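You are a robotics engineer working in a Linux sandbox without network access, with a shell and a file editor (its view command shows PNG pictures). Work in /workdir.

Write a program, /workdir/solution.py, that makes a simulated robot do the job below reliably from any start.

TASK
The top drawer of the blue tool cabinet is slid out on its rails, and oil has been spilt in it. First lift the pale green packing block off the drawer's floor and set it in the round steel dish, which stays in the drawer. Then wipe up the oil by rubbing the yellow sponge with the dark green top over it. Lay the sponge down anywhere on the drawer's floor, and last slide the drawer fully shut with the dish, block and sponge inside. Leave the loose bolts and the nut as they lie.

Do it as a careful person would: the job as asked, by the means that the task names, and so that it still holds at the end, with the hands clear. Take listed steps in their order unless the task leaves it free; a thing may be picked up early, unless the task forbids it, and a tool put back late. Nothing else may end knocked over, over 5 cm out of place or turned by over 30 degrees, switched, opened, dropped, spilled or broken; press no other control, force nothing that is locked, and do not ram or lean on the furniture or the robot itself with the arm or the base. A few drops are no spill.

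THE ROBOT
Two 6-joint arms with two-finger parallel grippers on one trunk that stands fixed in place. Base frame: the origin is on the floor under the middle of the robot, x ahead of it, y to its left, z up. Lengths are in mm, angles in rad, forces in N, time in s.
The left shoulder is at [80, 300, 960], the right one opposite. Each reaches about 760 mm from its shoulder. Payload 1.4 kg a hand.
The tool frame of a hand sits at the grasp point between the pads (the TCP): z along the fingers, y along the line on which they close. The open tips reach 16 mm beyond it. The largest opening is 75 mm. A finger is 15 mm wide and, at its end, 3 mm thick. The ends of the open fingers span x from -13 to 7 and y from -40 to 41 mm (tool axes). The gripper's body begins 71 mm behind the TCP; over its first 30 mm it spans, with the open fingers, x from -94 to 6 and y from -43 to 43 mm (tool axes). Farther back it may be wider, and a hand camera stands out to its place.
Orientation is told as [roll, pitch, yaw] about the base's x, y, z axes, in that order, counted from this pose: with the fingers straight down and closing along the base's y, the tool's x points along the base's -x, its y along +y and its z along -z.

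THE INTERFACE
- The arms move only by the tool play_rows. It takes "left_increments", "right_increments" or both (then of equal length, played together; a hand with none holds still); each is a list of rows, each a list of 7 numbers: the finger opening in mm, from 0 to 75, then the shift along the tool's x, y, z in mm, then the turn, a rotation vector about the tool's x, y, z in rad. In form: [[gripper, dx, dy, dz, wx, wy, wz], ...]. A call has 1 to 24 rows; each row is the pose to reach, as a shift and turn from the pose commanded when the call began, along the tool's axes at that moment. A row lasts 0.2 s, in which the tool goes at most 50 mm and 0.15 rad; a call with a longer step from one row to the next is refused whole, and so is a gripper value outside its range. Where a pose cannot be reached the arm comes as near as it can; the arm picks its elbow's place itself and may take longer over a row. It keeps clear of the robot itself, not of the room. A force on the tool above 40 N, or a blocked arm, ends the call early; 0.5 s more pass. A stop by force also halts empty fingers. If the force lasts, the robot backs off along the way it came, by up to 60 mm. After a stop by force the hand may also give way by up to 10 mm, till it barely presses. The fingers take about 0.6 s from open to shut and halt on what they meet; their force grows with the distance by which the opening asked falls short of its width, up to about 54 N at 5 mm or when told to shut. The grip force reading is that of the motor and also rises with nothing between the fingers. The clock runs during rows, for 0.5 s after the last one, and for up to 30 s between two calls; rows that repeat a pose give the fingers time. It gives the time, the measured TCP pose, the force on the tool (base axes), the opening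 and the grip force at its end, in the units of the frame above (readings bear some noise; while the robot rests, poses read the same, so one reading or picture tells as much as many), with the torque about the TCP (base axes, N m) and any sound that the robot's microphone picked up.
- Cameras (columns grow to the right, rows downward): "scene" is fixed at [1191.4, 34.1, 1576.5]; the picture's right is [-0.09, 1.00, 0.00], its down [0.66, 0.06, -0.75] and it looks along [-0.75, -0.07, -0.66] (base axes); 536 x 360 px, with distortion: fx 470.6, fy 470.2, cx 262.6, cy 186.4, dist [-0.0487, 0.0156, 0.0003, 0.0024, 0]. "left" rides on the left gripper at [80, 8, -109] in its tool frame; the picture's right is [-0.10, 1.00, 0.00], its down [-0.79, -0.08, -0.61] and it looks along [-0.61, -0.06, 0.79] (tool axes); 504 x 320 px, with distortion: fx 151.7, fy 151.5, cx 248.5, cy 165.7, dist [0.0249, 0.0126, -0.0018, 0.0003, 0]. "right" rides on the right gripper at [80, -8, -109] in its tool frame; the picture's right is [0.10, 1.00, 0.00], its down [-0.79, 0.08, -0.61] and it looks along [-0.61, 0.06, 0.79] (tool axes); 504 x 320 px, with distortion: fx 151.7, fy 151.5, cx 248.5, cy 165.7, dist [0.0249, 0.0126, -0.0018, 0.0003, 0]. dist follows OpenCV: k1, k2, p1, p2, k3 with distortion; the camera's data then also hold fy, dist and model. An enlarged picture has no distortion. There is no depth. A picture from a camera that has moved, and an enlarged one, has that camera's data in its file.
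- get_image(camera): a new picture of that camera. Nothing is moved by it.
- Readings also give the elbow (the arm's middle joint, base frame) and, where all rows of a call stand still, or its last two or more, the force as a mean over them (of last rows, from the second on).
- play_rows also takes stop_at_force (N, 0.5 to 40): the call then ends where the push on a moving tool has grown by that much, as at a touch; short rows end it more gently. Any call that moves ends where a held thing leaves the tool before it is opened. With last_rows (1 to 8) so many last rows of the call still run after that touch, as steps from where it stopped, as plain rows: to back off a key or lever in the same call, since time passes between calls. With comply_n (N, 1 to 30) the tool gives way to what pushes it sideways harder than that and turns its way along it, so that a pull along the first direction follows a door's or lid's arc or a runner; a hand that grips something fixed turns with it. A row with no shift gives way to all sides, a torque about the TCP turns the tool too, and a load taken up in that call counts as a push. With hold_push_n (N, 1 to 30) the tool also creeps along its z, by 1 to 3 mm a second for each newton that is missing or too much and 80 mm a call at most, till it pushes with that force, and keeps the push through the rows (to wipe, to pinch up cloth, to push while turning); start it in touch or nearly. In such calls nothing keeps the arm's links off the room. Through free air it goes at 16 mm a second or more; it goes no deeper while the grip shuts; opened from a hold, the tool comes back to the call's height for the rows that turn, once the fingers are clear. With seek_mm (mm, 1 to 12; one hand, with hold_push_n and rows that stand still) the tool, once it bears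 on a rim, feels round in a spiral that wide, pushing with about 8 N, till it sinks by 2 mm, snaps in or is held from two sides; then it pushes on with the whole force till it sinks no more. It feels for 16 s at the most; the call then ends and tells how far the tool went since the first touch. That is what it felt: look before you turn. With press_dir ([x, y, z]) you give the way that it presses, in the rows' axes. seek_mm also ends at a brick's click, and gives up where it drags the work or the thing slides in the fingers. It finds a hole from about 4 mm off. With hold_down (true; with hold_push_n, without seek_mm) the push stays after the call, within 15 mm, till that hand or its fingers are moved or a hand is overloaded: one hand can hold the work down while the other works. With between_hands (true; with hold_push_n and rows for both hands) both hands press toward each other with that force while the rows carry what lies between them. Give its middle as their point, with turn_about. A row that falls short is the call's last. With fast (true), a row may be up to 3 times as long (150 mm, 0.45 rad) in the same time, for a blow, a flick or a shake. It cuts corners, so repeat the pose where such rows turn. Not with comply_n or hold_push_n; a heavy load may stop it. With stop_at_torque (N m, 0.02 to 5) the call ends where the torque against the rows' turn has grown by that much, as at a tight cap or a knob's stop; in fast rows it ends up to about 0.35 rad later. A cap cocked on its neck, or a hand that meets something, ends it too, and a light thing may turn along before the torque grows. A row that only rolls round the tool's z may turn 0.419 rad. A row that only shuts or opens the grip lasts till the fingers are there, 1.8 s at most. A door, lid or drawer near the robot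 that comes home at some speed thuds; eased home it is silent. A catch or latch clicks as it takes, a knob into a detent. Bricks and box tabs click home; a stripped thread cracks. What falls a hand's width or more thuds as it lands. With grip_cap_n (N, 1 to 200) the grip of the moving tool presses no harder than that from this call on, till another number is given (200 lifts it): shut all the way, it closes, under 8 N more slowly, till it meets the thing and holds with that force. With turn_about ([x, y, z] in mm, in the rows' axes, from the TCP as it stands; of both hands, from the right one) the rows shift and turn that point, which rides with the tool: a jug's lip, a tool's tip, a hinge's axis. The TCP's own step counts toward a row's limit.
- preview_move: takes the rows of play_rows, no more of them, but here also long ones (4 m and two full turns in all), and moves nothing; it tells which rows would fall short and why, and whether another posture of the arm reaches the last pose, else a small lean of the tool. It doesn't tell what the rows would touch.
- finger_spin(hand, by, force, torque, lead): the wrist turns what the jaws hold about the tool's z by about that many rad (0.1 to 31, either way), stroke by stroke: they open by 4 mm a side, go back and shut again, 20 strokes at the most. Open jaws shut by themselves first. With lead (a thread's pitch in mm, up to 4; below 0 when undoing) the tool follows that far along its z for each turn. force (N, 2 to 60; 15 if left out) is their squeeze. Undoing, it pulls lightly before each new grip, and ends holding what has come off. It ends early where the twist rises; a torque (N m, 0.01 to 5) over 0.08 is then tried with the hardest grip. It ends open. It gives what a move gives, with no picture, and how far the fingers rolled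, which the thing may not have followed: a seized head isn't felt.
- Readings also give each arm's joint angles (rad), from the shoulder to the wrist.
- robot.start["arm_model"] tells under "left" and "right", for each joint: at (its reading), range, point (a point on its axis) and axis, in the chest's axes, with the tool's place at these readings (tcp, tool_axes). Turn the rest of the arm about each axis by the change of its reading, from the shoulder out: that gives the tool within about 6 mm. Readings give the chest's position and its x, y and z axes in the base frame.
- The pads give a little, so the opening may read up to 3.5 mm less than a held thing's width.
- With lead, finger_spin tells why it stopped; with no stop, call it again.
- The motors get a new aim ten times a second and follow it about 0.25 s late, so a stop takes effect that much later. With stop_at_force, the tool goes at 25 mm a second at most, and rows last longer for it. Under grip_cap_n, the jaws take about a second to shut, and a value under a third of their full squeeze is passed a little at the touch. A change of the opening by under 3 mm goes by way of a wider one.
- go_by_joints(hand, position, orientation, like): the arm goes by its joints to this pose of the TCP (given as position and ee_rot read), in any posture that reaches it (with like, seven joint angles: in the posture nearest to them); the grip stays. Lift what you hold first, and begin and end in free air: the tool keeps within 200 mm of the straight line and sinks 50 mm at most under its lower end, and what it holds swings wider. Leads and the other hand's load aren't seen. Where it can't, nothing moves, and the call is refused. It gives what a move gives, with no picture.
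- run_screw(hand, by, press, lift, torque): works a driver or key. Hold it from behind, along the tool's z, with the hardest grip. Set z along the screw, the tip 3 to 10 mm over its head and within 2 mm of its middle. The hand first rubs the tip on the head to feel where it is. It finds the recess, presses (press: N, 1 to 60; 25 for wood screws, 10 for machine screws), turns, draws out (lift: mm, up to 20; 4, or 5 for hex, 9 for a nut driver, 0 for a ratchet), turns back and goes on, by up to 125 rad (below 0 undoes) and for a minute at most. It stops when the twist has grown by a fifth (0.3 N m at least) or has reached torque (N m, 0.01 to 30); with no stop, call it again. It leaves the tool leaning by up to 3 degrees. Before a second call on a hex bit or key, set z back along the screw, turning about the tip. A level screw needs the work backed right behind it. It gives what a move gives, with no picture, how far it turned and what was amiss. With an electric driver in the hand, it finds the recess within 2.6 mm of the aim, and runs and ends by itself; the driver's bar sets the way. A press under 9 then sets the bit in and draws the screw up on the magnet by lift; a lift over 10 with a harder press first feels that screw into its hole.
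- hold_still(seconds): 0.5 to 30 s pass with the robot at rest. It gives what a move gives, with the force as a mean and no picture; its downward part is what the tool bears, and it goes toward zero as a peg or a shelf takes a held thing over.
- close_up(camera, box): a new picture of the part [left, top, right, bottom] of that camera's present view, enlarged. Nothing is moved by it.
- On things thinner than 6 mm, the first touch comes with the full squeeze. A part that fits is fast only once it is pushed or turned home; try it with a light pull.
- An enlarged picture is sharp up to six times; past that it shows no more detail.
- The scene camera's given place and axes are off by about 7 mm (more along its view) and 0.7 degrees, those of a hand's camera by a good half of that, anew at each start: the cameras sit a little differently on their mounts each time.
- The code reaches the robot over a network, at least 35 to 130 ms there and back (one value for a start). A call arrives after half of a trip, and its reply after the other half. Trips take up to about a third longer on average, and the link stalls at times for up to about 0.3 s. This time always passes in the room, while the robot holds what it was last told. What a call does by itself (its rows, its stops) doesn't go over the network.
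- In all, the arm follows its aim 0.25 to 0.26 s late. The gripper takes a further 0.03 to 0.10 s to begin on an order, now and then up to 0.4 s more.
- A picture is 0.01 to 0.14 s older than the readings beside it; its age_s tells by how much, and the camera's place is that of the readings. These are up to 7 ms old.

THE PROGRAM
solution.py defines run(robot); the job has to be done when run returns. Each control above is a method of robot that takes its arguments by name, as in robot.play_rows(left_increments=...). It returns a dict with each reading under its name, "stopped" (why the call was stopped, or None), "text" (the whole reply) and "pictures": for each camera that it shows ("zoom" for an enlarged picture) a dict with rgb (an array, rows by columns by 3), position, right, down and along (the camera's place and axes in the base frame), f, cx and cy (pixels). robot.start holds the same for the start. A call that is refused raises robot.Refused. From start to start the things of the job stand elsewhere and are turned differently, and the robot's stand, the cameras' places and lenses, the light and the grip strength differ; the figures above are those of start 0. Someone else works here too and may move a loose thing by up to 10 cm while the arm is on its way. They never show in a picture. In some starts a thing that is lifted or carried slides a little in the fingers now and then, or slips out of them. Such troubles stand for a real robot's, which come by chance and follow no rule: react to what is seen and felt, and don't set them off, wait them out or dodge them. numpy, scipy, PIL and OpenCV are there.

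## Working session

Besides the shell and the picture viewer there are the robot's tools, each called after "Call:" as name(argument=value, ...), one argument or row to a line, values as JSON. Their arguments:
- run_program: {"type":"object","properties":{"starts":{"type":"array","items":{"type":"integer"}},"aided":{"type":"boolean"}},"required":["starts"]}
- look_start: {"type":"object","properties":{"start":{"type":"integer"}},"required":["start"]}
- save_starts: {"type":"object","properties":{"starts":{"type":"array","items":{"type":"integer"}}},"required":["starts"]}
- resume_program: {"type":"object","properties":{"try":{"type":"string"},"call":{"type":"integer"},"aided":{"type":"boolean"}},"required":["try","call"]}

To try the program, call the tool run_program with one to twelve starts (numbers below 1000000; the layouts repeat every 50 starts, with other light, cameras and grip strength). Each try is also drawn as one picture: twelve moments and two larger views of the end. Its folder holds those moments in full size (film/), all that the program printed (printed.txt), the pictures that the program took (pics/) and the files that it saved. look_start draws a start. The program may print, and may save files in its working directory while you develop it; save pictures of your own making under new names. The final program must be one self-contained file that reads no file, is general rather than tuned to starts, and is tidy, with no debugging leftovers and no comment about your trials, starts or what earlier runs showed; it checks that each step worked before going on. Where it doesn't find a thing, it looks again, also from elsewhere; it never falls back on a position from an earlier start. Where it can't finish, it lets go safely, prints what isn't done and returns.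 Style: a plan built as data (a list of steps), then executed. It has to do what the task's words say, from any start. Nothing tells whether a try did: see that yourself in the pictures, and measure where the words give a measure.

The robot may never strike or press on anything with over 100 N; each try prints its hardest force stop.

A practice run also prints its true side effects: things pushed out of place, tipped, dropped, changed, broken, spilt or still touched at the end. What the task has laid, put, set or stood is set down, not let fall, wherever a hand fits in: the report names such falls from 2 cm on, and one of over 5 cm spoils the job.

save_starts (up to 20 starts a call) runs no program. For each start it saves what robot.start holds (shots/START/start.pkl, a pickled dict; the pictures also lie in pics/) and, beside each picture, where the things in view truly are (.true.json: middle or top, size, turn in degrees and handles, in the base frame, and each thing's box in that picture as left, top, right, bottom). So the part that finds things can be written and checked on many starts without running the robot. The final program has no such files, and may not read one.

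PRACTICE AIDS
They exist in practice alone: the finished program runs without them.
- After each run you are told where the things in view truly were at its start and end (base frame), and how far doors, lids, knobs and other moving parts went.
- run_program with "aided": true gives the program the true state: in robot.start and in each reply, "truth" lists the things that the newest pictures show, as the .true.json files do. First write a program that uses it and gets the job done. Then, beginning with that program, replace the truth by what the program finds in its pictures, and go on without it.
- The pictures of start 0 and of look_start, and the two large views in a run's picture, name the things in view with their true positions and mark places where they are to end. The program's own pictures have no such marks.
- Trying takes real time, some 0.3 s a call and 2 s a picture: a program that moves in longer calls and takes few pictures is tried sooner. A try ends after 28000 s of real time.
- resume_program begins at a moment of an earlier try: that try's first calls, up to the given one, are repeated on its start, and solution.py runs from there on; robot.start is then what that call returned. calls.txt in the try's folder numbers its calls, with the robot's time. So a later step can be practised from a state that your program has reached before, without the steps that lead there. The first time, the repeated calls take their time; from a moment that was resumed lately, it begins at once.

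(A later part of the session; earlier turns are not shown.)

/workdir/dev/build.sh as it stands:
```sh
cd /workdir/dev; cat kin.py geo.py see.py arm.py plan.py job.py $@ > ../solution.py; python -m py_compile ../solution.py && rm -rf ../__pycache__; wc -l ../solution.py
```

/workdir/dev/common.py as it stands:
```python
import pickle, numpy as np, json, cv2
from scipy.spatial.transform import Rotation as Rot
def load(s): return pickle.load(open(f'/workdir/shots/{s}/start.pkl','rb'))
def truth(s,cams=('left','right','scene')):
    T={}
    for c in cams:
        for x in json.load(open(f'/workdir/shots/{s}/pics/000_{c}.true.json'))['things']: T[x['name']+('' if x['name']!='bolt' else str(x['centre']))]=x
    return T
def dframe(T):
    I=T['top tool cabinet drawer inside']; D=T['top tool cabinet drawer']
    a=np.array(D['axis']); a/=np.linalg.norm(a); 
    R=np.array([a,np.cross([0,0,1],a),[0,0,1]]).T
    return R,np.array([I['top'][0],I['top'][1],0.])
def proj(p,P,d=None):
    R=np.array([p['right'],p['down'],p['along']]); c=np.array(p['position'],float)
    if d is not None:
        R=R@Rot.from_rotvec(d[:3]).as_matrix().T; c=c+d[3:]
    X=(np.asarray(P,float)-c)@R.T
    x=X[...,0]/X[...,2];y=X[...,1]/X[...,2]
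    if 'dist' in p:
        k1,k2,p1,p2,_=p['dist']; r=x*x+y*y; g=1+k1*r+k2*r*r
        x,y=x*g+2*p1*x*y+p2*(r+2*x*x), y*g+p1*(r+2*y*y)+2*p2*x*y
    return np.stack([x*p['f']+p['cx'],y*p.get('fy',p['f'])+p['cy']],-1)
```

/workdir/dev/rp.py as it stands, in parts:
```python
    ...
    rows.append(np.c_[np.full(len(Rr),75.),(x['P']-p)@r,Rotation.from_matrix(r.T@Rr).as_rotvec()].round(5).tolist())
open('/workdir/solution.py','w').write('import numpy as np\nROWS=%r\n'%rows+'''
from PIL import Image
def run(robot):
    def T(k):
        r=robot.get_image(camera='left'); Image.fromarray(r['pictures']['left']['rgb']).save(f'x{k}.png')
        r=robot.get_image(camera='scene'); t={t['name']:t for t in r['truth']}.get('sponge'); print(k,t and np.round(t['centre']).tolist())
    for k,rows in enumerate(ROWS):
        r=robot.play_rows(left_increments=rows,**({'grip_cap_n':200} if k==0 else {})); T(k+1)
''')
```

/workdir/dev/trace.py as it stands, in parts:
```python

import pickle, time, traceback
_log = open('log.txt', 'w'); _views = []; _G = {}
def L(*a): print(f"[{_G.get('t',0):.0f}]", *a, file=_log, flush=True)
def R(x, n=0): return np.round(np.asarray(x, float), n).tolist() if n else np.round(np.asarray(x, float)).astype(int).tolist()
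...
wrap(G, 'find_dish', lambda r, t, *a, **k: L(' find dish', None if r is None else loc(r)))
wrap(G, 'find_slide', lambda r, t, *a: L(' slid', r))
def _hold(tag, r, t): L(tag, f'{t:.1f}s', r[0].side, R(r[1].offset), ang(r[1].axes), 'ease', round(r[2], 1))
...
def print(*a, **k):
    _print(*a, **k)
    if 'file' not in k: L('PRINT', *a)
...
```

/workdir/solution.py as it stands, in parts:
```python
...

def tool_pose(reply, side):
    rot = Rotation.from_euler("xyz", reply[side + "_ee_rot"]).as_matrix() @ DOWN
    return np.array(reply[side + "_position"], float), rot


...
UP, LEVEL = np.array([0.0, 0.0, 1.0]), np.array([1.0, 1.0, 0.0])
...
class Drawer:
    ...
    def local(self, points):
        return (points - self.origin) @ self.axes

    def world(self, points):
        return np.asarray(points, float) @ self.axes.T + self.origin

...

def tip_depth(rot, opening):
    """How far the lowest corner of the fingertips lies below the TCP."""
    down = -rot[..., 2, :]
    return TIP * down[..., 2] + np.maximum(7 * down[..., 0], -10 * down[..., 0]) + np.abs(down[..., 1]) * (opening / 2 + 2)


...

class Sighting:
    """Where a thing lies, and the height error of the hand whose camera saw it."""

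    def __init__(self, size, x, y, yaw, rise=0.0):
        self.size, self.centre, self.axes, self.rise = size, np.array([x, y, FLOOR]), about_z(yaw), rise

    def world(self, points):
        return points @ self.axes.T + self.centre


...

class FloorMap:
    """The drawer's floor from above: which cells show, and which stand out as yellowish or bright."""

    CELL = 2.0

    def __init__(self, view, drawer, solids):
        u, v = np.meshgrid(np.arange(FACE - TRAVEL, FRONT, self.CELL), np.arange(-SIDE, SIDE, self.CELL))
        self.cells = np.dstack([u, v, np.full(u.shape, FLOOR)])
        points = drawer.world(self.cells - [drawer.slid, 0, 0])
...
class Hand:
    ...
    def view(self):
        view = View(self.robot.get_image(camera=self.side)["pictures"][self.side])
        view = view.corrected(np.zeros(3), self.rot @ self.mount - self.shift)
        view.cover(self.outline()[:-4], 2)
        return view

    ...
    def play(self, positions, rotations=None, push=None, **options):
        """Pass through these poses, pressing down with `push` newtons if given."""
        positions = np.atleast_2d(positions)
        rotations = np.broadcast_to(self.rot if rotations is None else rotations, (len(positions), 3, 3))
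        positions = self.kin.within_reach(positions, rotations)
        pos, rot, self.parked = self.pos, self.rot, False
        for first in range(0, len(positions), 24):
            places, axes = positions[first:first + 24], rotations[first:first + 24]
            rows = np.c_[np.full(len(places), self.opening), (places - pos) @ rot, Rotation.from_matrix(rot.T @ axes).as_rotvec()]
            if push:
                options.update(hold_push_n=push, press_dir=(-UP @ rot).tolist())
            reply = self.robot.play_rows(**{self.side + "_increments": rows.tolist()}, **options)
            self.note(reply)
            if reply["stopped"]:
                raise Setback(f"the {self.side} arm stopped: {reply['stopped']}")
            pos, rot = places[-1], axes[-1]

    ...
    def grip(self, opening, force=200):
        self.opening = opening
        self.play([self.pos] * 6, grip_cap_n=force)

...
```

Call:
run_program(
  starts=[0,39,26,10],
)

```text
start 0: the program crashed; ended at 24 s after 14 calls; force stops 0; side effects: sponge was laid on the spill, not wiped over it; picture: runs/032_start0/film.png
truly, at the start (base frame, mm): packing block middle [425.0, -60.0, 803.0], turned 86.0 degrees; steel parts dish middle [367.0, 74.0, 816.0], turned 47.0 degrees; sponge middle [636.0, -144.0, 811.0]; top tool cabinet drawer inside top [577.0, -3.0, 795.0], turned -45.0 degrees; top tool cabinet drawer middle [506.0, -74.0, 838.0], slid to 375.0 (shut 0.0, open 375.0); index card middle [658.0, 304.0, 961.0], turned -45.0 degrees; rubber stamp middle [707.0, 467.0, 997.0], turned -45.0 degrees
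truly, at the end (base frame, mm): packing block middle [425.0, -60.0, 803.0], turned 86.0 degrees; steel parts dish middle [367.0, 74.0, 816.0], turned 47.0 degrees; sponge middle [636.0, -144.0, 811.0]; top tool cabinet drawer inside top [577.0, -3.0, 795.0], turned -45.0 degrees; top tool cabinet drawer middle [506.0, -74.0, 838.0], slid to 375.0 (shut 0.0, open 375.0); index card middle [658.0, 304.0, 961.0], turned -45.0 degrees; bolt middle [568.0, 115.0, 803.0], turned -41.0 degrees; rubber stamp middle [707.0, 467.0, 997.0], turned -45.0 degrees
truly, parts that move: top tool cabinet drawer slides from 0 (shut) to 375 (open) mm: 375 at the start, 375 to 375 on the way, 375 at the end
Traceback (most recent call last):
  File "solution.py", line 1506, in run
    try: _run(robot)
         ~~~~^^^^^^^
  File "solution.py", line 1447, in run
    if not carry_out(job, step, (Setback, robot.Refused)):
           ~~~~~~~~~^^^^^^^^^^^^^^^^^^^^^^^^^^^^^^^^^^^^^
  File "solution.py", line 1434, in carry_out
    job.stand_back()
    ~~~~~~~~~~~~~~^^
  File "solution.py", line 1170, in stand_back
    self.site.look()
    ~~~~~~~~~~~~~~^^
  File "solution.py", line 1092, in look
    self.in_scene = {name for name in ("dish", *SIZES) if self.drawer.slid < 200 and self.sight(name, self.view)}
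                                                                                     ~~~~~~~~~~^^^^^^^^^^^^^^^^^
  File "solution.py", line 1095, in sight
    found = find_dish(view, self.drawer) if name == "dish" else find_thing(view, self.drawer, name, tcp)
                                                                ~~~~~~~~~~^^^^^^^^^^^^^^^^^^^^^^^^^^^^^^
  File "solution.py", line 1463, in g
    t = time.process_time(); r = f(*a, **k); after(r, time.process_time() - t, *a, **k); return r
                                             ~~~~~^^^^^^^^^^^^^^^^^^^^^^^^^^^^^^^^^^^^^
  File "solution.py", line 1489, in <lambda>
    wrap(G, 'find_thing', lambda r, t, v, d, n, *a, **k: L(' find', n, r and (loc(r.centre), _yaw(r.axes), R(r.rise, 1), '^' * (r.size[2] > 40))))
                                                                                                                         ~~~~^~~~~~~~~~~~~~~~~~
TypeError: can't multiply sequence by non-int of type 'numpy.bool'

start 39: the program crashed; ended at 22 s after 13 calls; force stops 0; side effects: sponge was laid on the spill, not wiped over it; picture: runs/032_start39/film.png
truly, at the start (base frame, mm): packing block middle [436.0, -53.0, 803.0], turned 15.0 degrees; steel parts dish middle [387.0, 120.0, 816.0], turned 34.0 degrees; sponge middle [636.0, -231.0, 811.0]; top tool cabinet drawer inside top [577.0, -3.0, 795.0], turned -45.0 degrees; top tool cabinet drawer middle [506.0, -74.0, 838.0], slid to 375.0 (shut 0.0, open 375.0); index card middle [658.0, 304.0, 961.0], turned -45.0 degrees; rubber stamp middle [707.0, 467.0, 997.0], turned -45.0 degrees
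truly, at the end (base frame, mm): packing block middle [436.0, -53.0, 803.0], turned 15.0 degrees; steel parts dish middle [387.0, 120.0, 816.0], turned 34.0 degrees; sponge middle [636.0, -231.0, 811.0]; top tool cabinet drawer inside top [577.0, -3.0, 795.0], turned -45.0 degrees; top tool cabinet drawer middle [506.0, -74.0, 838.0], slid to 375.0 (shut 0.0, open 375.0); index card middle [658.0, 304.0, 961.0], turned -45.0 degrees; bolt middle [568.0, 115.0, 803.0], turned -41.0 degrees; rubber stamp middle [707.0, 467.0, 997.0], turned -45.0 degrees
truly, parts that move: top tool cabinet drawer slides from 0 (shut) to 375 (open) mm: 375 at the start, 375 to 375 on the way, 375 at the end
Traceback (most recent call last):
  File "solution.py", line 1506, in run
    try: _run(robot)
         ~~~~^^^^^^^
  File "solution.py", line 1447, in run
    if not carry_out(job, step, (Setback, robot.Refused)):
           ~~~~~~~~~^^^^^^^^^^^^^^^^^^^^^^^^^^^^^^^^^^^^^
  File "solution.py", line 1434, in carry_out
    job.stand_back()
    ~~~~~~~~~~~~~~^^
  File "solution.py", line 1170, in stand_back
    self.site.look()
    ~~~~~~~~~~~~~~^^
  File "solution.py", line 1092, in look
    self.in_scene = {name for name in ("dish", *SIZES) if self.drawer.slid < 200 and self.sight(name, self.view)}
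                                                                                     ~~~~~~~~~~^^^^^^^^^^^^^^^^^
  File "solution.py", line 1095, in sight
    found = find_dish(view, self.drawer) if name == "dish" else find_thing(view, self.drawer, name, tcp)
                                                                ~~~~~~~~~~^^^^^^^^^^^^^^^^^^^^^^^^^^^^^^
  File "solution.py", line 1463, in g
    t = time.process_time(); r = f(*a, **k); after(r, time.process_time() - t, *a, **k); return r
                                             ~~~~~^^^^^^^^^^^^^^^^^^^^^^^^^^^^^^^^^^^^^
  File "solution.py", line 1489, in <lambda>
    wrap(G, 'find_thing', lambda r, t, v, d, n, *a, **k: L(' find', n, r and (loc(r.centre), _yaw(r.axes), R(r.rise, 1), '^' * (r.size[2] > 40))))
                                                                                                                         ~~~~^~~~~~~~~~~~~~~~~~
TypeError: can't multiply sequence by non-int of type 'numpy.bool'

start 26: the program crashed; ended at 26 s after 15 calls; force stops 0; side effects: sponge was laid on the spill, not wiped over it; picture: runs/032_start26/film.png
truly, at the start (base frame, mm): packing block middle [502.0, 79.0, 803.0], turned -9.0 degrees; steel parts dish middle [651.0, 149.0, 816.0], turned 37.0 degrees; sponge middle [380.0, -217.0, 811.0]; top tool cabinet drawer inside top [563.0, -82.0, 795.0], turned -135.0 degrees; top tool cabinet drawer middle [492.0, -11.0, 838.0], slid to 375.0 (shut 0.0, open 375.0); bolt middle [454.0, -278.0, 803.0], turned -106.0 degrees; nut middle [573.0, -161.0, 799.0], turned -115.0 degrees; bolt middle [680.0, -73.0, 803.0], turned -131.0 degrees; plastic cup middle [735.0, -311.0, 1010.0], turned -135.0 degrees; second tool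 cabinet drawer middle [757.0, -276.0, 687.0], slid to 0.0 (shut 0.0, open 375.0)
truly, at the end (base frame, mm): packing block middle [502.0, 79.0, 803.0], turned -9.0 degrees; steel parts dish middle [651.0, 149.0, 816.0], turned 37.0 degrees; sponge middle [380.0, -217.0, 811.0]; top tool cabinet drawer inside top [563.0, -82.0, 795.0], turned -135.0 degrees; top tool cabinet drawer middle [492.0, -11.0, 838.0], slid to 375.0 (shut 0.0, open 375.0); bolt middle [454.0, -278.0, 803.0], turned -106.0 degrees; nut middle [573.0, -161.0, 799.0], turned -115.0 degrees
truly, parts that move: top tool cabinet drawer slides from 0 (shut) to 375 (open) mm: 375 at the start, 375 to 375 on the way, 375 at the end; second tool cabinet drawer slides from 0 (shut) to 375 (open) mm: 0 at the start, 0 to 0 on the way, 0 at the end
Traceback (most recent call last):
  File "solution.py", line 1506, in run
    try: _run(robot)
         ~~~~^^^^^^^
  File "solution.py", line 1447, in run
    if not carry_out(job, step, (Setback, robot.Refused)):
           ~~~~~~~~~^^^^^^^^^^^^^^^^^^^^^^^^^^^^^^^^^^^^^
  File "solution.py", line 1434, in carry_out
    job.stand_back()
    ~~~~~~~~~~~~~~^^
  File "solution.py", line 1170, in stand_back
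    self.site.look()
    ~~~~~~~~~~~~~~^^
  File "solution.py", line 1092, in look
    self.in_scene = {name for name in ("dish", *SIZES) if self.drawer.slid < 200 and self.sight(name, self.view)}
                                                                                     ~~~~~~~~~~^^^^^^^^^^^^^^^^^
  File "solution.py", line 1095, in sight
    found = find_dish(view, self.drawer) if name == "dish" else find_thing(view, self.drawer, name, tcp)
                                                                ~~~~~~~~~~^^^^^^^^^^^^^^^^^^^^^^^^^^^^^^
  File "solution.py", line 1463, in g
    t = time.process_time(); r = f(*a, **k); after(r, time.process_time() - t, *a, **k); return r
                                             ~~~~~^^^^^^^^^^^^^^^^^^^^^^^^^^^^^^^^^^^^^
  File "solution.py", line 1489, in <lambda>
    wrap(G, 'find_thing', lambda r, t, v, d, n, *a, **k: L(' find', n, r and (loc(r.centre), _yaw(r.axes), R(r.rise, 1), '^' * (r.size[2] > 40))))
                                                                                                                         ~~~~^~~~~~~~~~~~~~~~~~
TypeError: can't multiply sequence by non-int of type 'numpy.bool'

start 10: the program crashed; ended at 25 s after 14 calls; force stops 0; side effects: sponge was laid on the spill, not wiped over it; picture: runs/032_start10/film.png
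truly, at the start (base frame, mm): packing block middle [459.0, 170.0, 803.0], turned -177.0 degrees; steel parts dish middle [520.0, 315.0, 816.0], turned 125.0 degrees; sponge middle [531.0, -149.0, 811.0]; top tool cabinet drawer inside top [606.0, 90.0, 795.0], turned -90.0 degrees; top tool cabinet drawer middle [505.0, 90.0, 838.0], slid to 375.0 (shut 0.0, open 375.0); bolt middle [682.0, 180.0, 803.0], turned -86.0 degrees; nut middle [669.0, 41.0, 799.0], turned -70.0 degrees; bolt middle [667.0, -125.0, 803.0], turned -61.0 degrees; index card middle [880.0, 250.0, 961.0], turned -90.0 degrees
truly, at the end (base frame, mm): packing block middle [459.0, 170.0, 803.0], turned -177.0 degrees; steel parts dish middle [520.0, 315.0, 816.0], turned 125.0 degrees; sponge middle [531.0, -149.0, 811.0]; top tool cabinet drawer inside top [606.0, 90.0, 795.0], turned -90.0 degrees; top tool cabinet drawer middle [505.0, 90.0, 838.0], slid to 375.0 (shut 0.0, open 375.0)
truly, parts that move: top tool cabinet drawer slides from 0 (shut) to 375 (open) mm: 375 at the start, 375 to 375 on the way, 375 at the end
Traceback (most recent call last):
  File "solution.py", line 1506, in run
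    try: _run(robot)
         ~~~~^^^^^^^
  File "solution.py", line 1447, in run
    if not carry_out(job, step, (Setback, robot.Refused)):
           ~~~~~~~~~^^^^^^^^^^^^^^^^^^^^^^^^^^^^^^^^^^^^^
  File "solution.py", line 1434, in carry_out
    job.stand_back()
    ~~~~~~~~~~~~~~^^
  File "solution.py", line 1170, in stand_back
    self.site.look()
    ~~~~~~~~~~~~~~^^
  File "solution.py", line 1092, in look
    self.in_scene = {name for name in ("dish", *SIZES) if self.drawer.slid < 200 and self.sight(name, self.view)}
                                                                                     ~~~~~~~~~~^^^^^^^^^^^^^^^^^
  File "solution.py", line 1095, in sight
    found = find_dish(view, self.drawer) if name == "dish" else find_thing(view, self.drawer, name, tcp)
                                                                ~~~~~~~~~~^^^^^^^^^^^^^^^^^^^^^^^^^^^^^^
  File "solution.py", line 1463, in g
    t = time.process_time(); r = f(*a, **k); after(r, time.process_time() - t, *a, **k); return r
                                             ~~~~~^^^^^^^^^^^^^^^^^^^^^^^^^^^^^^^^^^^^^
  File "solution.py", line 1489, in <lambda>
    wrap(G, 'find_thing', lambda r, t, v, d, n, *a, **k: L(' find', n, r and (loc(r.centre), _yaw(r.axes), R(r.rise, 1), '^' * (r.size[2] > 40))))
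                                                                                                                         ~~~~^~~~~~~~~~~~~~~~~~
TypeError: can't multiply sequence by non-int of type 'numpy.bool'
```

```bash
cd /workdir/dev; export OMP_NUM_THREADS=1; sed -i "s/'^' \* (r.size\[2\] > 40)/'^' * int(r.size[2] > 40)/" trace.py; cat > mock.py <<'E'
"""Smoke test of ../solution.py on a kinematic stand-in: python mock.py START [slide] [stand]"""
from common import *
import sys,os,time,copy
from scipy.spatial.transform import Rotation as Ro
s=int(sys.argv[1]); os.makedirs(f'/tmp/mock{s}',exist_ok=True); os.chdir(f'/tmp/mock{s}')
src=open('/workdir/solution.py').read(); cut=src.find('\nimport pickle, time'); cut=len(src) if cut<0 else cut
G={}; exec(src[:cut],G); S=load(s); T=truth(s); Rd,o=dframe(T); D=G['Drawer'](o[0],o[1],np.arctan2(Rd[1,0],Rd[0,0])); UP=G['UP']
sp=T['sponge'];C=np.array(sp['corners']);e=max([C[1]-C[0],C[2]-C[1]],key=lambda x:np.linalg.norm(x[:2])); b=T['packing block']
W={'block':[np.array([*b['centre'][:2],795.]),np.radians(b['yaw']),G['SIZES']['block']],'sponge':[np.array([*sp['centre'][:2],795.]),np.arctan2(e[1],e[0]),G['SIZES']['sponge']]}
if 'stand' in sys.argv: W['sponge'][2]=W['sponge'][2][[0,2,1]]
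dish=np.array([*T['steel parts dish']['centre'][:2],795.]); st=dict(slid=25. if 'slide' in sys.argv else 0.,wiped=0)
G['find_thing']=lambda v,d,n,*a,**k: G['Sighting'](W[n][2],*W[n][0][:2],W[n][1])
G['find_dish']=lambda *a,**k: dish.copy()
G['find_slide']=lambda *a: st['slid']
_tr=G['FloorMap'].traces; G['FloorMap'].traces=lambda f,z: _tr(f,z)&(st['wiped']<3)
_fi=G['FloorMap'].__init__
def fi(f,v,d,so): _fi(f,V0[0] if V0 else (V0.append(v) or v),d,[]); f.shown=f.shown|True
V0=[]; G['FloorMap'].__init__=fi
exec(src[cut:],G)
class Robot:
    class Refused(Exception): pass
    def __init__(r): r.start=S; r.P={h:list(G['tool_pose'](S,h)) for h in('left','right')}; r.w={'left':75.,'right':75.}; r.held=None; r.n=0
    def get_image(r,camera): return {'pictures':{camera:S['pictures'][camera]}}
    def play_rows(r,**k):
        h='left' if 'left_increments' in k else 'right'; rows=np.array(k[h+'_increments']); p,R=r.P[h]; r.n+=1
        assert 1<=len(rows)<=24 and np.isfinite(rows).all() and 0<=rows[:,0].min() and rows[:,0].max()<=75
        steps=np.diff(np.vstack([np.zeros(7),rows]),axis=0); assert np.linalg.norm(steps[:,1:4],axis=1).max()<=50*(3 if k.get('fast') else 1)
        q,Q=p+R@rows[-1,1:4],R@Ro.from_rotvec(rows[-1,4:]).as_matrix(); tip=G['tip_depth'](Q,r.w[h]); near=min(W,key=lambda n:np.linalg.norm((W[n][0]-p)[:2])); on=np.linalg.norm((W[near][0]-p)[:2])<45
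        if 'hold_push_n' in k:
            top=on and not r.held and r.w[h]<40; q[2]=795+tip+((W[near][2][2]-(10 if near=='sponge' else 0)) if top else 5)
            if top: W[near][0]=W[near][0]+(q-p)*[1,1,0]; W[near][2]=G['SIZES'][near]
            if near=='sponge' and np.linalg.norm(D.local(q)[:2]-[87,0])<70: st['wiped']+=1
        l=D.local(q)
        if r.w[h]==0 and abs(l[2]-915)<25 and abs(l[1])<300:
            if D.local(p)[0]>225-st['slid']: 
                st['slid']=min(375,max(st['slid'],268-l[0])); q=D.world([max(l[0],268-375),l[1],l[2]])
            elif l[0]>190: st['slid']=0.
        if r.held and r.held[0]==h:
            n=r.held[1]; W[n][0]=(q+Q@R.T@(W[n][0]+r.held[2]*UP-p)); r.held[2]=W[n][0][2]-795; W[n][0][2]=795; M=Q@R.T; W[n][1]+=np.arctan2(M[1,0],M[0,0])
        if rows[-1,0]==0 and k.get('grip_cap_n',200)<100 and on: r.held=[h,near,0.]
        if rows[-1,0]>0 and r.held and r.held[0]==h: r.held=None
        r.w[h]=(38.6 if r.held[1]=='block' else 48.) if r.held and r.held[0]==h else rows[-1,0]; r.P[h]=[q,Q]
        return {h+'_position':q,h+'_ee_rot':Ro.from_matrix(Q@G['DOWN'].T).as_euler('xyz'),h+'_force':[0,0,0],h+'_width':r.w[h],'stopped':None,'text':'','t':r.n}
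t=time.time(); rb=Robot(); G['run'](rb); print(s,'calls',rb.n,f'{time.time()-t:.0f}s',st)
E
sh build.sh trace.py; (timeout 500 python mock.py 4 > a.txt 2>&1 &) ; timeout 500 python mock.py 0 slide stand 2>&1 | tail; sleep 30; tail a.txt
```

```text
1507 ../solution.py
Trying to wipe up the oil and lay the sponge down: the fingers missed the sponge
Trying to wipe up the oil and lay the sponge down: no hand has room at the sponge
Trying to wipe up the oil and lay the sponge down: no hand has room at the sponge
Trying to wipe up the oil and lay the sponge down: no hand has room at the sponge
Trying to wipe up the oil and lay the sponge down: no hand has room at the sponge
Trying to wipe up the oil and lay the sponge down: no hand has room at the sponge
Trying to wipe up the oil and lay the sponge down: no hand has room at the sponge
Trying to wipe up the oil and lay the sponge down: no hand has room at the sponge
Not done: wipe up the oil and lay the sponge down; slide the drawer shut
0 calls 267 114s {'slid': np.float64(215.8573102968281), 'wiped': 0}
Trying to set the packing block in the dish: no hand has room at the block
The job is done.
4 calls 129 49s {'slid': 375, 'wiped': 9}
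```

```bash
cd /workdir; ls dev; wc -l dev/{kin,geo,see,arm,plan,job,trace}.py; ls runs | tail -20
```

```text
a.txt
a0
a1
all.txt
arm.py
b.txt
build.sh
c1.py
c2.py
common.py
e10.py
e11.py
e12.py
e13.py
e14.py
e15.py
ed.py
exp1.py
exp2.py
exp3.py
exp4.py
exp5.py
exp6.py
exp7.py
exp8.py
exp9.py
f2.py
f3.py
f4.py
f5.py
f6.py
f7.py
f8.py
f9.py
feas.py
fitdims.py
fitdims2.py
fits.pkl
g1.py
g2.py
g3.py
g4.py
g5.py
g6.py
g7.py
geo.py
h1.py
hand0.py
job.py
kin.py
l1.py
l2.py
lg.sh
lib.py
m1.py
m2.py
mock.py
mv.pkl
o1.py
o2.py
old
p1.py
p2.py
p3.py
p4.py
p5.py
pinch0.py
plan.py
r1.py
rect.py
rp.py
see.py
sheet.py
sheet0.png
sheet1.png
sheet2.png
sheet3.png
sheet4.png
sheet5.png
t1.py
t2.py
t3.py
t4.py
t5.py
t6.py
t7.py
t8.py
tab.py
trace.py
v.png
v1.py
v2.png
v3.py
vo.py
vv.py
   86 dev/kin.py
  110 dev/geo.py
  361 dev/see.py
  178 dev/arm.py
  308 dev/plan.py
  407 dev/job.py
   57 dev/trace.py
 1507 total
024_start27
024_start39
025_start17
025_start24
026_start24
026_start26
027_start0
027_start12
027_start26
027_start39
028_start12
029_start12
030_start12
031_start20
031_start22
031_start39
032_start0
032_start10
032_start26
032_start39
```

```bash
cd /workdir; cat dev/job.py
```

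```text
DROPS = 25
LEVEL_WIDTH, WIDTH_LOSS = 38.7, 17.0


class Site:
    """What the cameras have shown of the drawer and of the things in it."""

    def __init__(self, robot, hands):
        self.robot, self.hands = robot, hands
        self.drawer, self.correction, self.view = None, (np.zeros(3), np.zeros(3)), None
        self.things, self.dish, self.in_scene = {}, None, set()
        self.floor, self.oil = None, None
        self.spill, self.zone, self.wet, self.rounds = None, False, False, 0
        self.tried = []

    def obstacles(self, without=None):
        posts = [] if self.floor is None else self.floor.posts(self.drawer)
        for name, thing in self.things.items():
            length, width, height = thing.size
            if name != without:
                ends = thing.world(np.outer([-0.5, 0.5], [length - width + 5, 0, 0]))
                posts += [(x, y, 0.6 * width, height) for x, y, _ in ends]
        return Obstacles(self.drawer, self.dish, posts)

    def free_floor(self, name, points):
        """How far these points of the floor are from the walls and from all things but one."""
        return np.minimum(self.obstacles(name).distance(points + 6 * UP), np.linalg.norm(points - self.dish, axis=-1) - DISH_RADIUS)

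    def scene_view(self):
        view = View(self.robot.get_image(camera="scene")["pictures"]["scene"])
        for hand in self.hands:
            view.cover(hand.outline(), 10)
        return view

    def find_drawer(self):
        found = find_drawer(self.scene_view())
        if found is not None:
            self.drawer, *self.correction = found
        return found is not None

    def look(self):
        """Take in the drawer and whatever the scene camera shows in it."""
        self.view = self.scene_view().corrected(*self.correction)
        slid = find_slide(self.view, self.drawer)
        if abs(slid - self.drawer.slid) > 4:
            self.drawer.slid = slid
        self.in_scene = {name for name in ("dish", *SIZES) if self.drawer.slid < 200 and self.sight(name, self.view)}

    def sight(self, name, view, tcp=None):
        found = find_dish(view, self.drawer) if name == "dish" else find_thing(view, self.drawer, name, tcp)
        if found is None:
            return False
        if name == "dish":
            self.dish = found
        elif self.dish is not None and np.linalg.norm(found.centre - self.dish) < DISH_RADIUS:
            self.things[name] = find_thing(view, self.drawer, name, tcp, DISH_BASE) or found
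        else:
            self.things[name] = found
        return True

    def surveys(self, spots):
        """Views from a hand's camera above each of these spots in turn."""
        for spot in spots:
            hand, pos, rot, ease = plan_survey(self.hands, self.obstacles(), spot)
            if ease > 25:
                hand.opening = OPEN
                hand.go(self.obstacles(), pos, rot, margin=35, within=15)
                view, tcp = hand.view(), hand.pos
                hand.park(self.obstacles())
                yield view, tcp

    def floor_spots(self):
        return self.drawer.world([[80 - self.drawer.slid / 2, v, FLOOR] for v in (0, -190, 190)])

    def locate(self, name):
        """Make sure of a thing's place, from above if the scene camera doesn't show it."""
        if name not in self.in_scene and not any(self.sight(name, *seen) for seen in self.surveys(self.floor_spots())):
            raise Setback(f"the {name} is not to be seen")

    def map_floor(self, view):
        rim = about_z(np.arange(16) * np.pi / 8)[:, :, 0] * DISH_RADIUS + self.dish
        solids = [np.vstack([rim, rim + DISH_HEIGHT * UP])]
        solids += [thing.world(corners([-0.5, -0.5, 0], [0.5, 0.5, 1]) * thing.size) for thing in self.things.values()]
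        return FloorMap(view, self.drawer, solids)

    def find_oil(self):
        """Bring up to date which cells of the floor are oily; those that don't show count as they were last seen."""
        spots = self.floor_spots() if self.spill is None else [self.floor.points(self.spill, self.drawer).mean(0)]
        for view, _ in itertools.chain([(self.view, None)], self.surveys(spots)):
            floor = self.map_floor(view)
            spill = None if self.rounds else floor.spill()
            if spill is not None:
                self.spill = spill if self.spill is None else self.spill | spill
                self.zone, self.wet = self.zone | floor.near(spill, 20), self.wet | spill
            if self.spill is not None:
                floor.sort_out(self.zone)
                self.wet = floor.traces(self.zone) | (self.wet & ~(floor.shown & (self.rounds > 0)))
                self.floor, self.oil = floor, floor.points(self.wet, self.drawer)
                if (self.wet & ~floor.shown).sum() < max(DROPS, (self.wet & floor.shown).sum()):
                    return
        if self.spill is None:
            raise Setback("the oil is not to be seen")


class Job:
    def __init__(self, robot):
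        self.hands = [Hand(robot, side) for side in ("left", "right")]
        self.site = Site(robot, self.hands)
        self.hand, self.hold = None, None
        self.ready, self.pushed_home = False, False

    def stand_back(self):
        """Set down what is held, take the hands away and look."""
        for hand in self.hands:
            if hand.load is not None:
                if hand.width > 4:
                    hand.touch_down()
                self.release()
        if self.site.drawer is not None:
            for hand in self.hands:
                if hand.pos[2] < FLOOR + 60 and not hand.parked:
                    hand.withdraw(Obstacles(self.site.drawer, self.site.dish))
                hand.park(self.site.obstacles())
        if self.ready:
            self.site.look()

    def get_ready(self):
        if not self.site.find_drawer():
            for hand in self.hands:
                hand.line(np.minimum(hand.pos + 80 * UP, [np.inf, np.inf, 1100]))
            raise Setback("the drawer is not to be seen")
        for hand in self.hands:
            hand.park(self.site.obstacles())
            hand.calibrate(self.site.obstacles())
        self.ready = self.site.find_drawer()

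    def is_ready(self):
        return self.ready

    def resight(self, name, tolerance, gain=1.0):
        """Look at a thing with the hand's camera, and tie the hand's readings to where it shows."""
        hand, known = self.hand, self.site.things[name]
        seen = find_thing(hand.view(), self.site.drawer, name, hand.pos, near=known.centre)
        if seen is None:
            return None
        if seen.axes[:, 0] @ known.axes[:, 0] < 0:
            seen.axes = about_z(np.pi) @ seen.axes
        change = seen.centre - known.centre
        if np.linalg.norm(change) > tolerance or seen.axes[:, 0] @ known.axes[:, 0] < np.cos(0.35) or seen.size[2] != known.size[2]:
            raise Setback(f"the {name} no longer lies as it did")
        hand.register(gain * (change - seen.rise * UP))
        known.axes = seen.axes
        return np.linalg.norm(change)

    def reach(self, name, hand, hold, ease):
        """Bring the open fingers just above a thing, guided by the hand's camera."""
        if ease < SAFE:
            raise Setback(f"no hand has room at the {name}")
        self.hand, self.hold, hand.opening = hand, hold, max(hold.opening, PEEK)
        thing, obstacles = self.site.things[name], self.site.obstacles(name)
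        height = thing.size[2] - hold.offset[2] + tip_depth(hold.axes, hand.opening) + 11
        pos, rot = hold.at(thing.centre, thing.axes)
        self.site.tried.append((hand.side, thing.centre, rot))
        hand.go(self.site.obstacles(), hand.standoff(obstacles, pos, rot, height + 25), rot)
        if self.resight(name, 32) is None:
            raise Setback(f"the hand's camera doesn't show the {name}")
        pos, rot = hold.at(thing.centre, thing.axes)
        if hand.kin.inverse(pos, rot)[1] < -0.04:
            raise Setback(f"the {name} lies farther off than it seemed")
        hand.go(obstacles, pos + (height + 12) * UP, rot, margin=10)
        for gain in (1.0, 0.7, 0.5):
            pos, rot = hold.at(thing.centre, thing.axes)
            hand.settle(pos + height * UP, rot)
            if (self.resight(name, 18, gain) or 0) < 2.5:
                break
        return hold.at(thing.centre, thing.axes)

    def drag(self, name, way, stroke=None):
        """Press the fingertips on a thing and take it along the floor."""
        press = PRESSES[name]
        plan, goals = plan_drag(self.hands, self.site, name, way, stroke or press.stroke)
        if not goals:
            raise Setback(f"no hand can move the {name} from where it lies")
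        pos, rot = self.reach(name, *plan)
        self.hand.grip(press.opening)
        self.hand.settle(pos + (press.depth + 4) * UP, rot, 2)
        self.hand.touch_down()
        if self.hand.pos[2] < pos[2] - 11:
            raise Setback(f"the fingers missed the {name}")
        self.hand.slide(goals, rot, press.force)
        self.stand_back()
        self.site.locate(name)

    def reopen(self):
        """Draw the drawer out again after work in it has made it slide."""
        out = self.site.drawer.axes[:, 0]
        hand, pos, rot, ease = plan_pull(self.hands, self.site)
        if ease > SAFE:
            hand.opening = 0.0
            hand.go(self.site.obstacles(), pos + 50 * UP, rot)
            hand.settle(pos, rot, 4)
            hand.line(pos + (self.site.drawer.slid + 50) * out, rot, step=3)
            hand.line(hand.pos - 40 * out, rot, step=6)
            self.stand_back()

    def fetch(self, name):
        """How a hand can take a thing for its work, after moving it to a roomier place if need be; else None."""
        site = self.site
        for moves_left in range(6, -1, -1):
            if site.drawer.slid > 14:
                self.reopen()
                site.locate(name)
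            site.find_oil()
            thing = site.things[name]
            if thing.size[2] > thing.size[1]:
                sides = thing.world(np.array([[0, -70, 0], [0, 70, 0]]))
                self.drag(name, np.array([thing.centre, sides[site.free_floor(name, sides).argmax()]]))
                continue
            grasps = Grasps(self.hands, site, name)
            if not grasps.options:
                return None
            plan = grasps.best()
            way = plan_route(site, name, grasps.prospects) if plan[2] < SAFE + 1 and moves_left else []
            if len(way) < 2:
                return plan if plan[2] >= SAFE else None
            if name == "block":
                site.zone = site.zone | site.floor.near(site.floor.along(way, site.drawer), 35)
            self.drag(name, way)

    def close_on(self, name, pos, rot):
        """Lower the fingers round a thing and close them."""
        hand = self.hand
        hand.line(pos + 8 * UP, rot, step=5)
        hand.settle(pos + (4 if name == "block" else 0) * UP, rot, 2)
        if name == "block":
            hand.touch_down()
        if hand.pos[2] > pos[2] + 9:
            raise Setback(f"the fingers didn't get down beside the {name}")
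        hand.load = self.hold.load(SIZES[name])
        hand.grip(0.0, GRIPS[name].force)
        if hand.width < 28:
            raise Setback(f"the fingers have no good hold on the {name}")

    def release(self):
        self.hand.load = None
        self.hand.grip(self.hold.opening)

    def pick_block(self):
        """The block's sloping sides slip from all but a level grip, which is the one that reads widest."""
        plan = self.fetch("block")
        if plan is None:
            raise Setback("no hand can take the block to the dish")
        pos, rot = self.reach("block", *plan)
        leans, lean, misfit = np.linspace(-0.11, 0.11, 23), 0.0, 0.0
        for tries_left in range(4, -1, -1):
            self.close_on("block", pos, turn(lean * np.cross(rot[:, 1], UP)) @ rot)
            if self.hand.width > LEVEL_WIDTH - 0.45 or not tries_left:
                break
            misfit += (self.hand.width - LEVEL_WIDTH + WIDTH_LOSS * np.abs(leans - lean)) ** 2
            lean = leans[misfit.argmin()]
            self.release()
        self.hand.rise(25)
        if self.hand.width < LEVEL_WIDTH - 2:
            raise Setback("the block is slipping")

    def place_block(self):
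        hand, site = self.hand, self.site
        for tolerance in (0, 4, 4, 8):
            pos, rot, ease = plan_block_place(hand, self.hold, site)
            if ease < SAFE:
                raise Setback("the hand has no room in the dish")
            hand.go(site.obstacles("block"), pos + (DISH_HEIGHT - DISH_BASE + 16) * UP, rot, margin=14)
            dish = find_dish(hand.view(), site.drawer, site.dish)
            if dish is None:
                dish = find_dish(site.scene_view().corrected(*site.correction), site.drawer, site.dish)
            if dish is None:
                raise Setback("the dish is not to be seen")
            change = dish - site.dish
            if np.linalg.norm(change) < 15:
                break
            site.dish = dish
        hand.settle(pos + change + (DISH_HEIGHT - DISH_BASE + 10) * UP, rot, 3)
        hand.line(pos + change + 8 * UP, rot, step=6)
        hand.touch_down()
        self.hold.opening = min(hand.width + 14, OPEN)
        self.release()

    def block_in_dish(self):
        self.site.locate("dish")
        self.site.locate("block")
        return np.linalg.norm(self.site.things["block"].centre - self.site.dish) < DISH_FLOOR - 20

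    def wipe_oil(self):
        """Wipe with the sponge in the fingers, or under the fingertips where no grip on it reaches all of the oil."""
        plan = self.fetch("sponge")
        for action in (self.rub, self.shove_sponge_aside) if plan is None else (lambda: self.pick_sponge(plan), self.wipe, self.lay_sponge):
            action()

    def pick_sponge(self, plan):
        self.close_on("sponge", *self.reach("sponge", *plan))
        self.hand.rise(18)
        if self.hand.width < 22:
            raise Setback("the sponge is slipping")

    def wipe(self):
        hand, obstacles = self.hand, self.site.obstacles("sponge")
        lanes, rot, ease = plan_wipe(hand, self.hold, self.site)
        if ease < SAFE - 12:
            raise Setback("the hand has no room over the oil")
        for start, end in [*lanes, *lanes[-2::-1]]:
            hand.go(obstacles, start + 16 * UP, rot, margin=12, within=6)
            hand.line(start + 2 * UP, rot, step=5)
            hand.touch_down()
            hand.line(np.r_[end[:2], hand.pos[2]] + 10 * (end - start) / np.linalg.norm(end - start), rot, step=8)
            hand.rise(20)
        self.site.rounds += 1

    def lay_sponge(self):
        hand = self.hand
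        pos, rot, ease = plan_aside(hand, self.hold, self.site)
        if ease < SAFE:
            raise Setback("there is no free place for the sponge")
        hand.go(self.site.obstacles("sponge"), pos + 14 * UP, rot, margin=12)
        hand.line(pos + 4 * UP, rot, step=5)
        hand.touch_down()
        self.release()

    def shift_sponge(self, appeal):
        for _ in range(4):
            way = plan_route(self.site, "sponge", appeal)
            if np.linalg.norm(way[0] - way[-1]) < 25:
                break
            self.drag("sponge", way)

    def rub(self):
        site = self.site
        zigzag = np.concatenate([lane[::1 if index % 2 else -1] for index, lane in enumerate(wipe_lanes(site))])
        self.shift_sponge(lambda cells: 25 - np.linalg.norm(cells - zigzag[0], axis=1))
        self.drag("sponge", np.vstack([site.things["sponge"].centre, zigzag, zigzag[-2::-1]]), np.inf)
        site.rounds += 1

    def shove_sponge_aside(self):
        self.shift_sponge(lambda cells: 12 + out_of_sight(self.site, cells, self.site.things["sponge"].axes))

    def oil_gone(self):
        self.site.locate("sponge")
        self.site.find_oil()
        return self.site.rounds > 0 and len(self.site.oil) < DROPS * self.site.rounds

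    def push_drawer(self):
        drawer, out = self.site.drawer, self.site.drawer.axes[:, 0]
        hand, pos, rot, ease = plan_push(self.hands, self.site)
        if ease < SAFE:
            raise Setback("no hand can follow the drawer in")
        hand.opening = 0.0
        hand.go(self.site.obstacles(), pos + 45 * out, rot, within=3)
        home = pos - (TRAVEL - drawer.slid) * out
        hand.line(pos - 15 * out, rot, step=5)
        for _ in range(14):
            if (hand.pos - home) @ out > 50:
                hand.line(home + max((hand.pos - home) @ out - 40, 35) * out, rot, step=8)
                drawer.slid = TRAVEL - (hand.pos - home) @ out
        for _ in range(14):
            before = (hand.pos - home) @ out
            hand.line(home + (before - 10) * out, rot, step=3)
            if before - (hand.pos - home) @ out < 4 and before < 25:
                self.pushed_home, drawer.slid = True, TRAVEL
                break
        hand.line(hand.pos + 60 * out, rot)

    def drawer_shut(self):
        return self.pushed_home and self.site.drawer.slid > TRAVEL - 25


Step = collections.namedtuple("Step", "aim actions done tries")

PLAN = [
    Step("find the open drawer", [Job.get_ready], Job.is_ready, 3),
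    Step("set the packing block in the dish", [Job.pick_block, Job.place_block], Job.block_in_dish, 8),
    Step("wipe up the oil and lay the sponge down", [Job.wipe_oil], Job.oil_gone, 8),
    Step("slide the drawer shut", [Job.push_drawer], Job.drawer_shut, 3),
]


def carry_out(job, step, troubles):
    """Work at a step until a look shows it done; the hands are empty and clear at each look."""
    for tries_left in range(step.tries, -1, -1):
        try:
            job.stand_back()
            if step.done(job):
                return True
            for action in step.actions if tries_left else []:
                action(job)
        except troubles as trouble:
            print(f"Trying to {step.aim}: {trouble}")
    return False


def run(robot):
    job = Job(robot)
    for index, step in enumerate(PLAN):
        if not carry_out(job, step, (Setback, robot.Refused)):
            print("Not done: " + "; ".join(left.aim for left in PLAN[index:]))
            return
    print("The job is done.")
```

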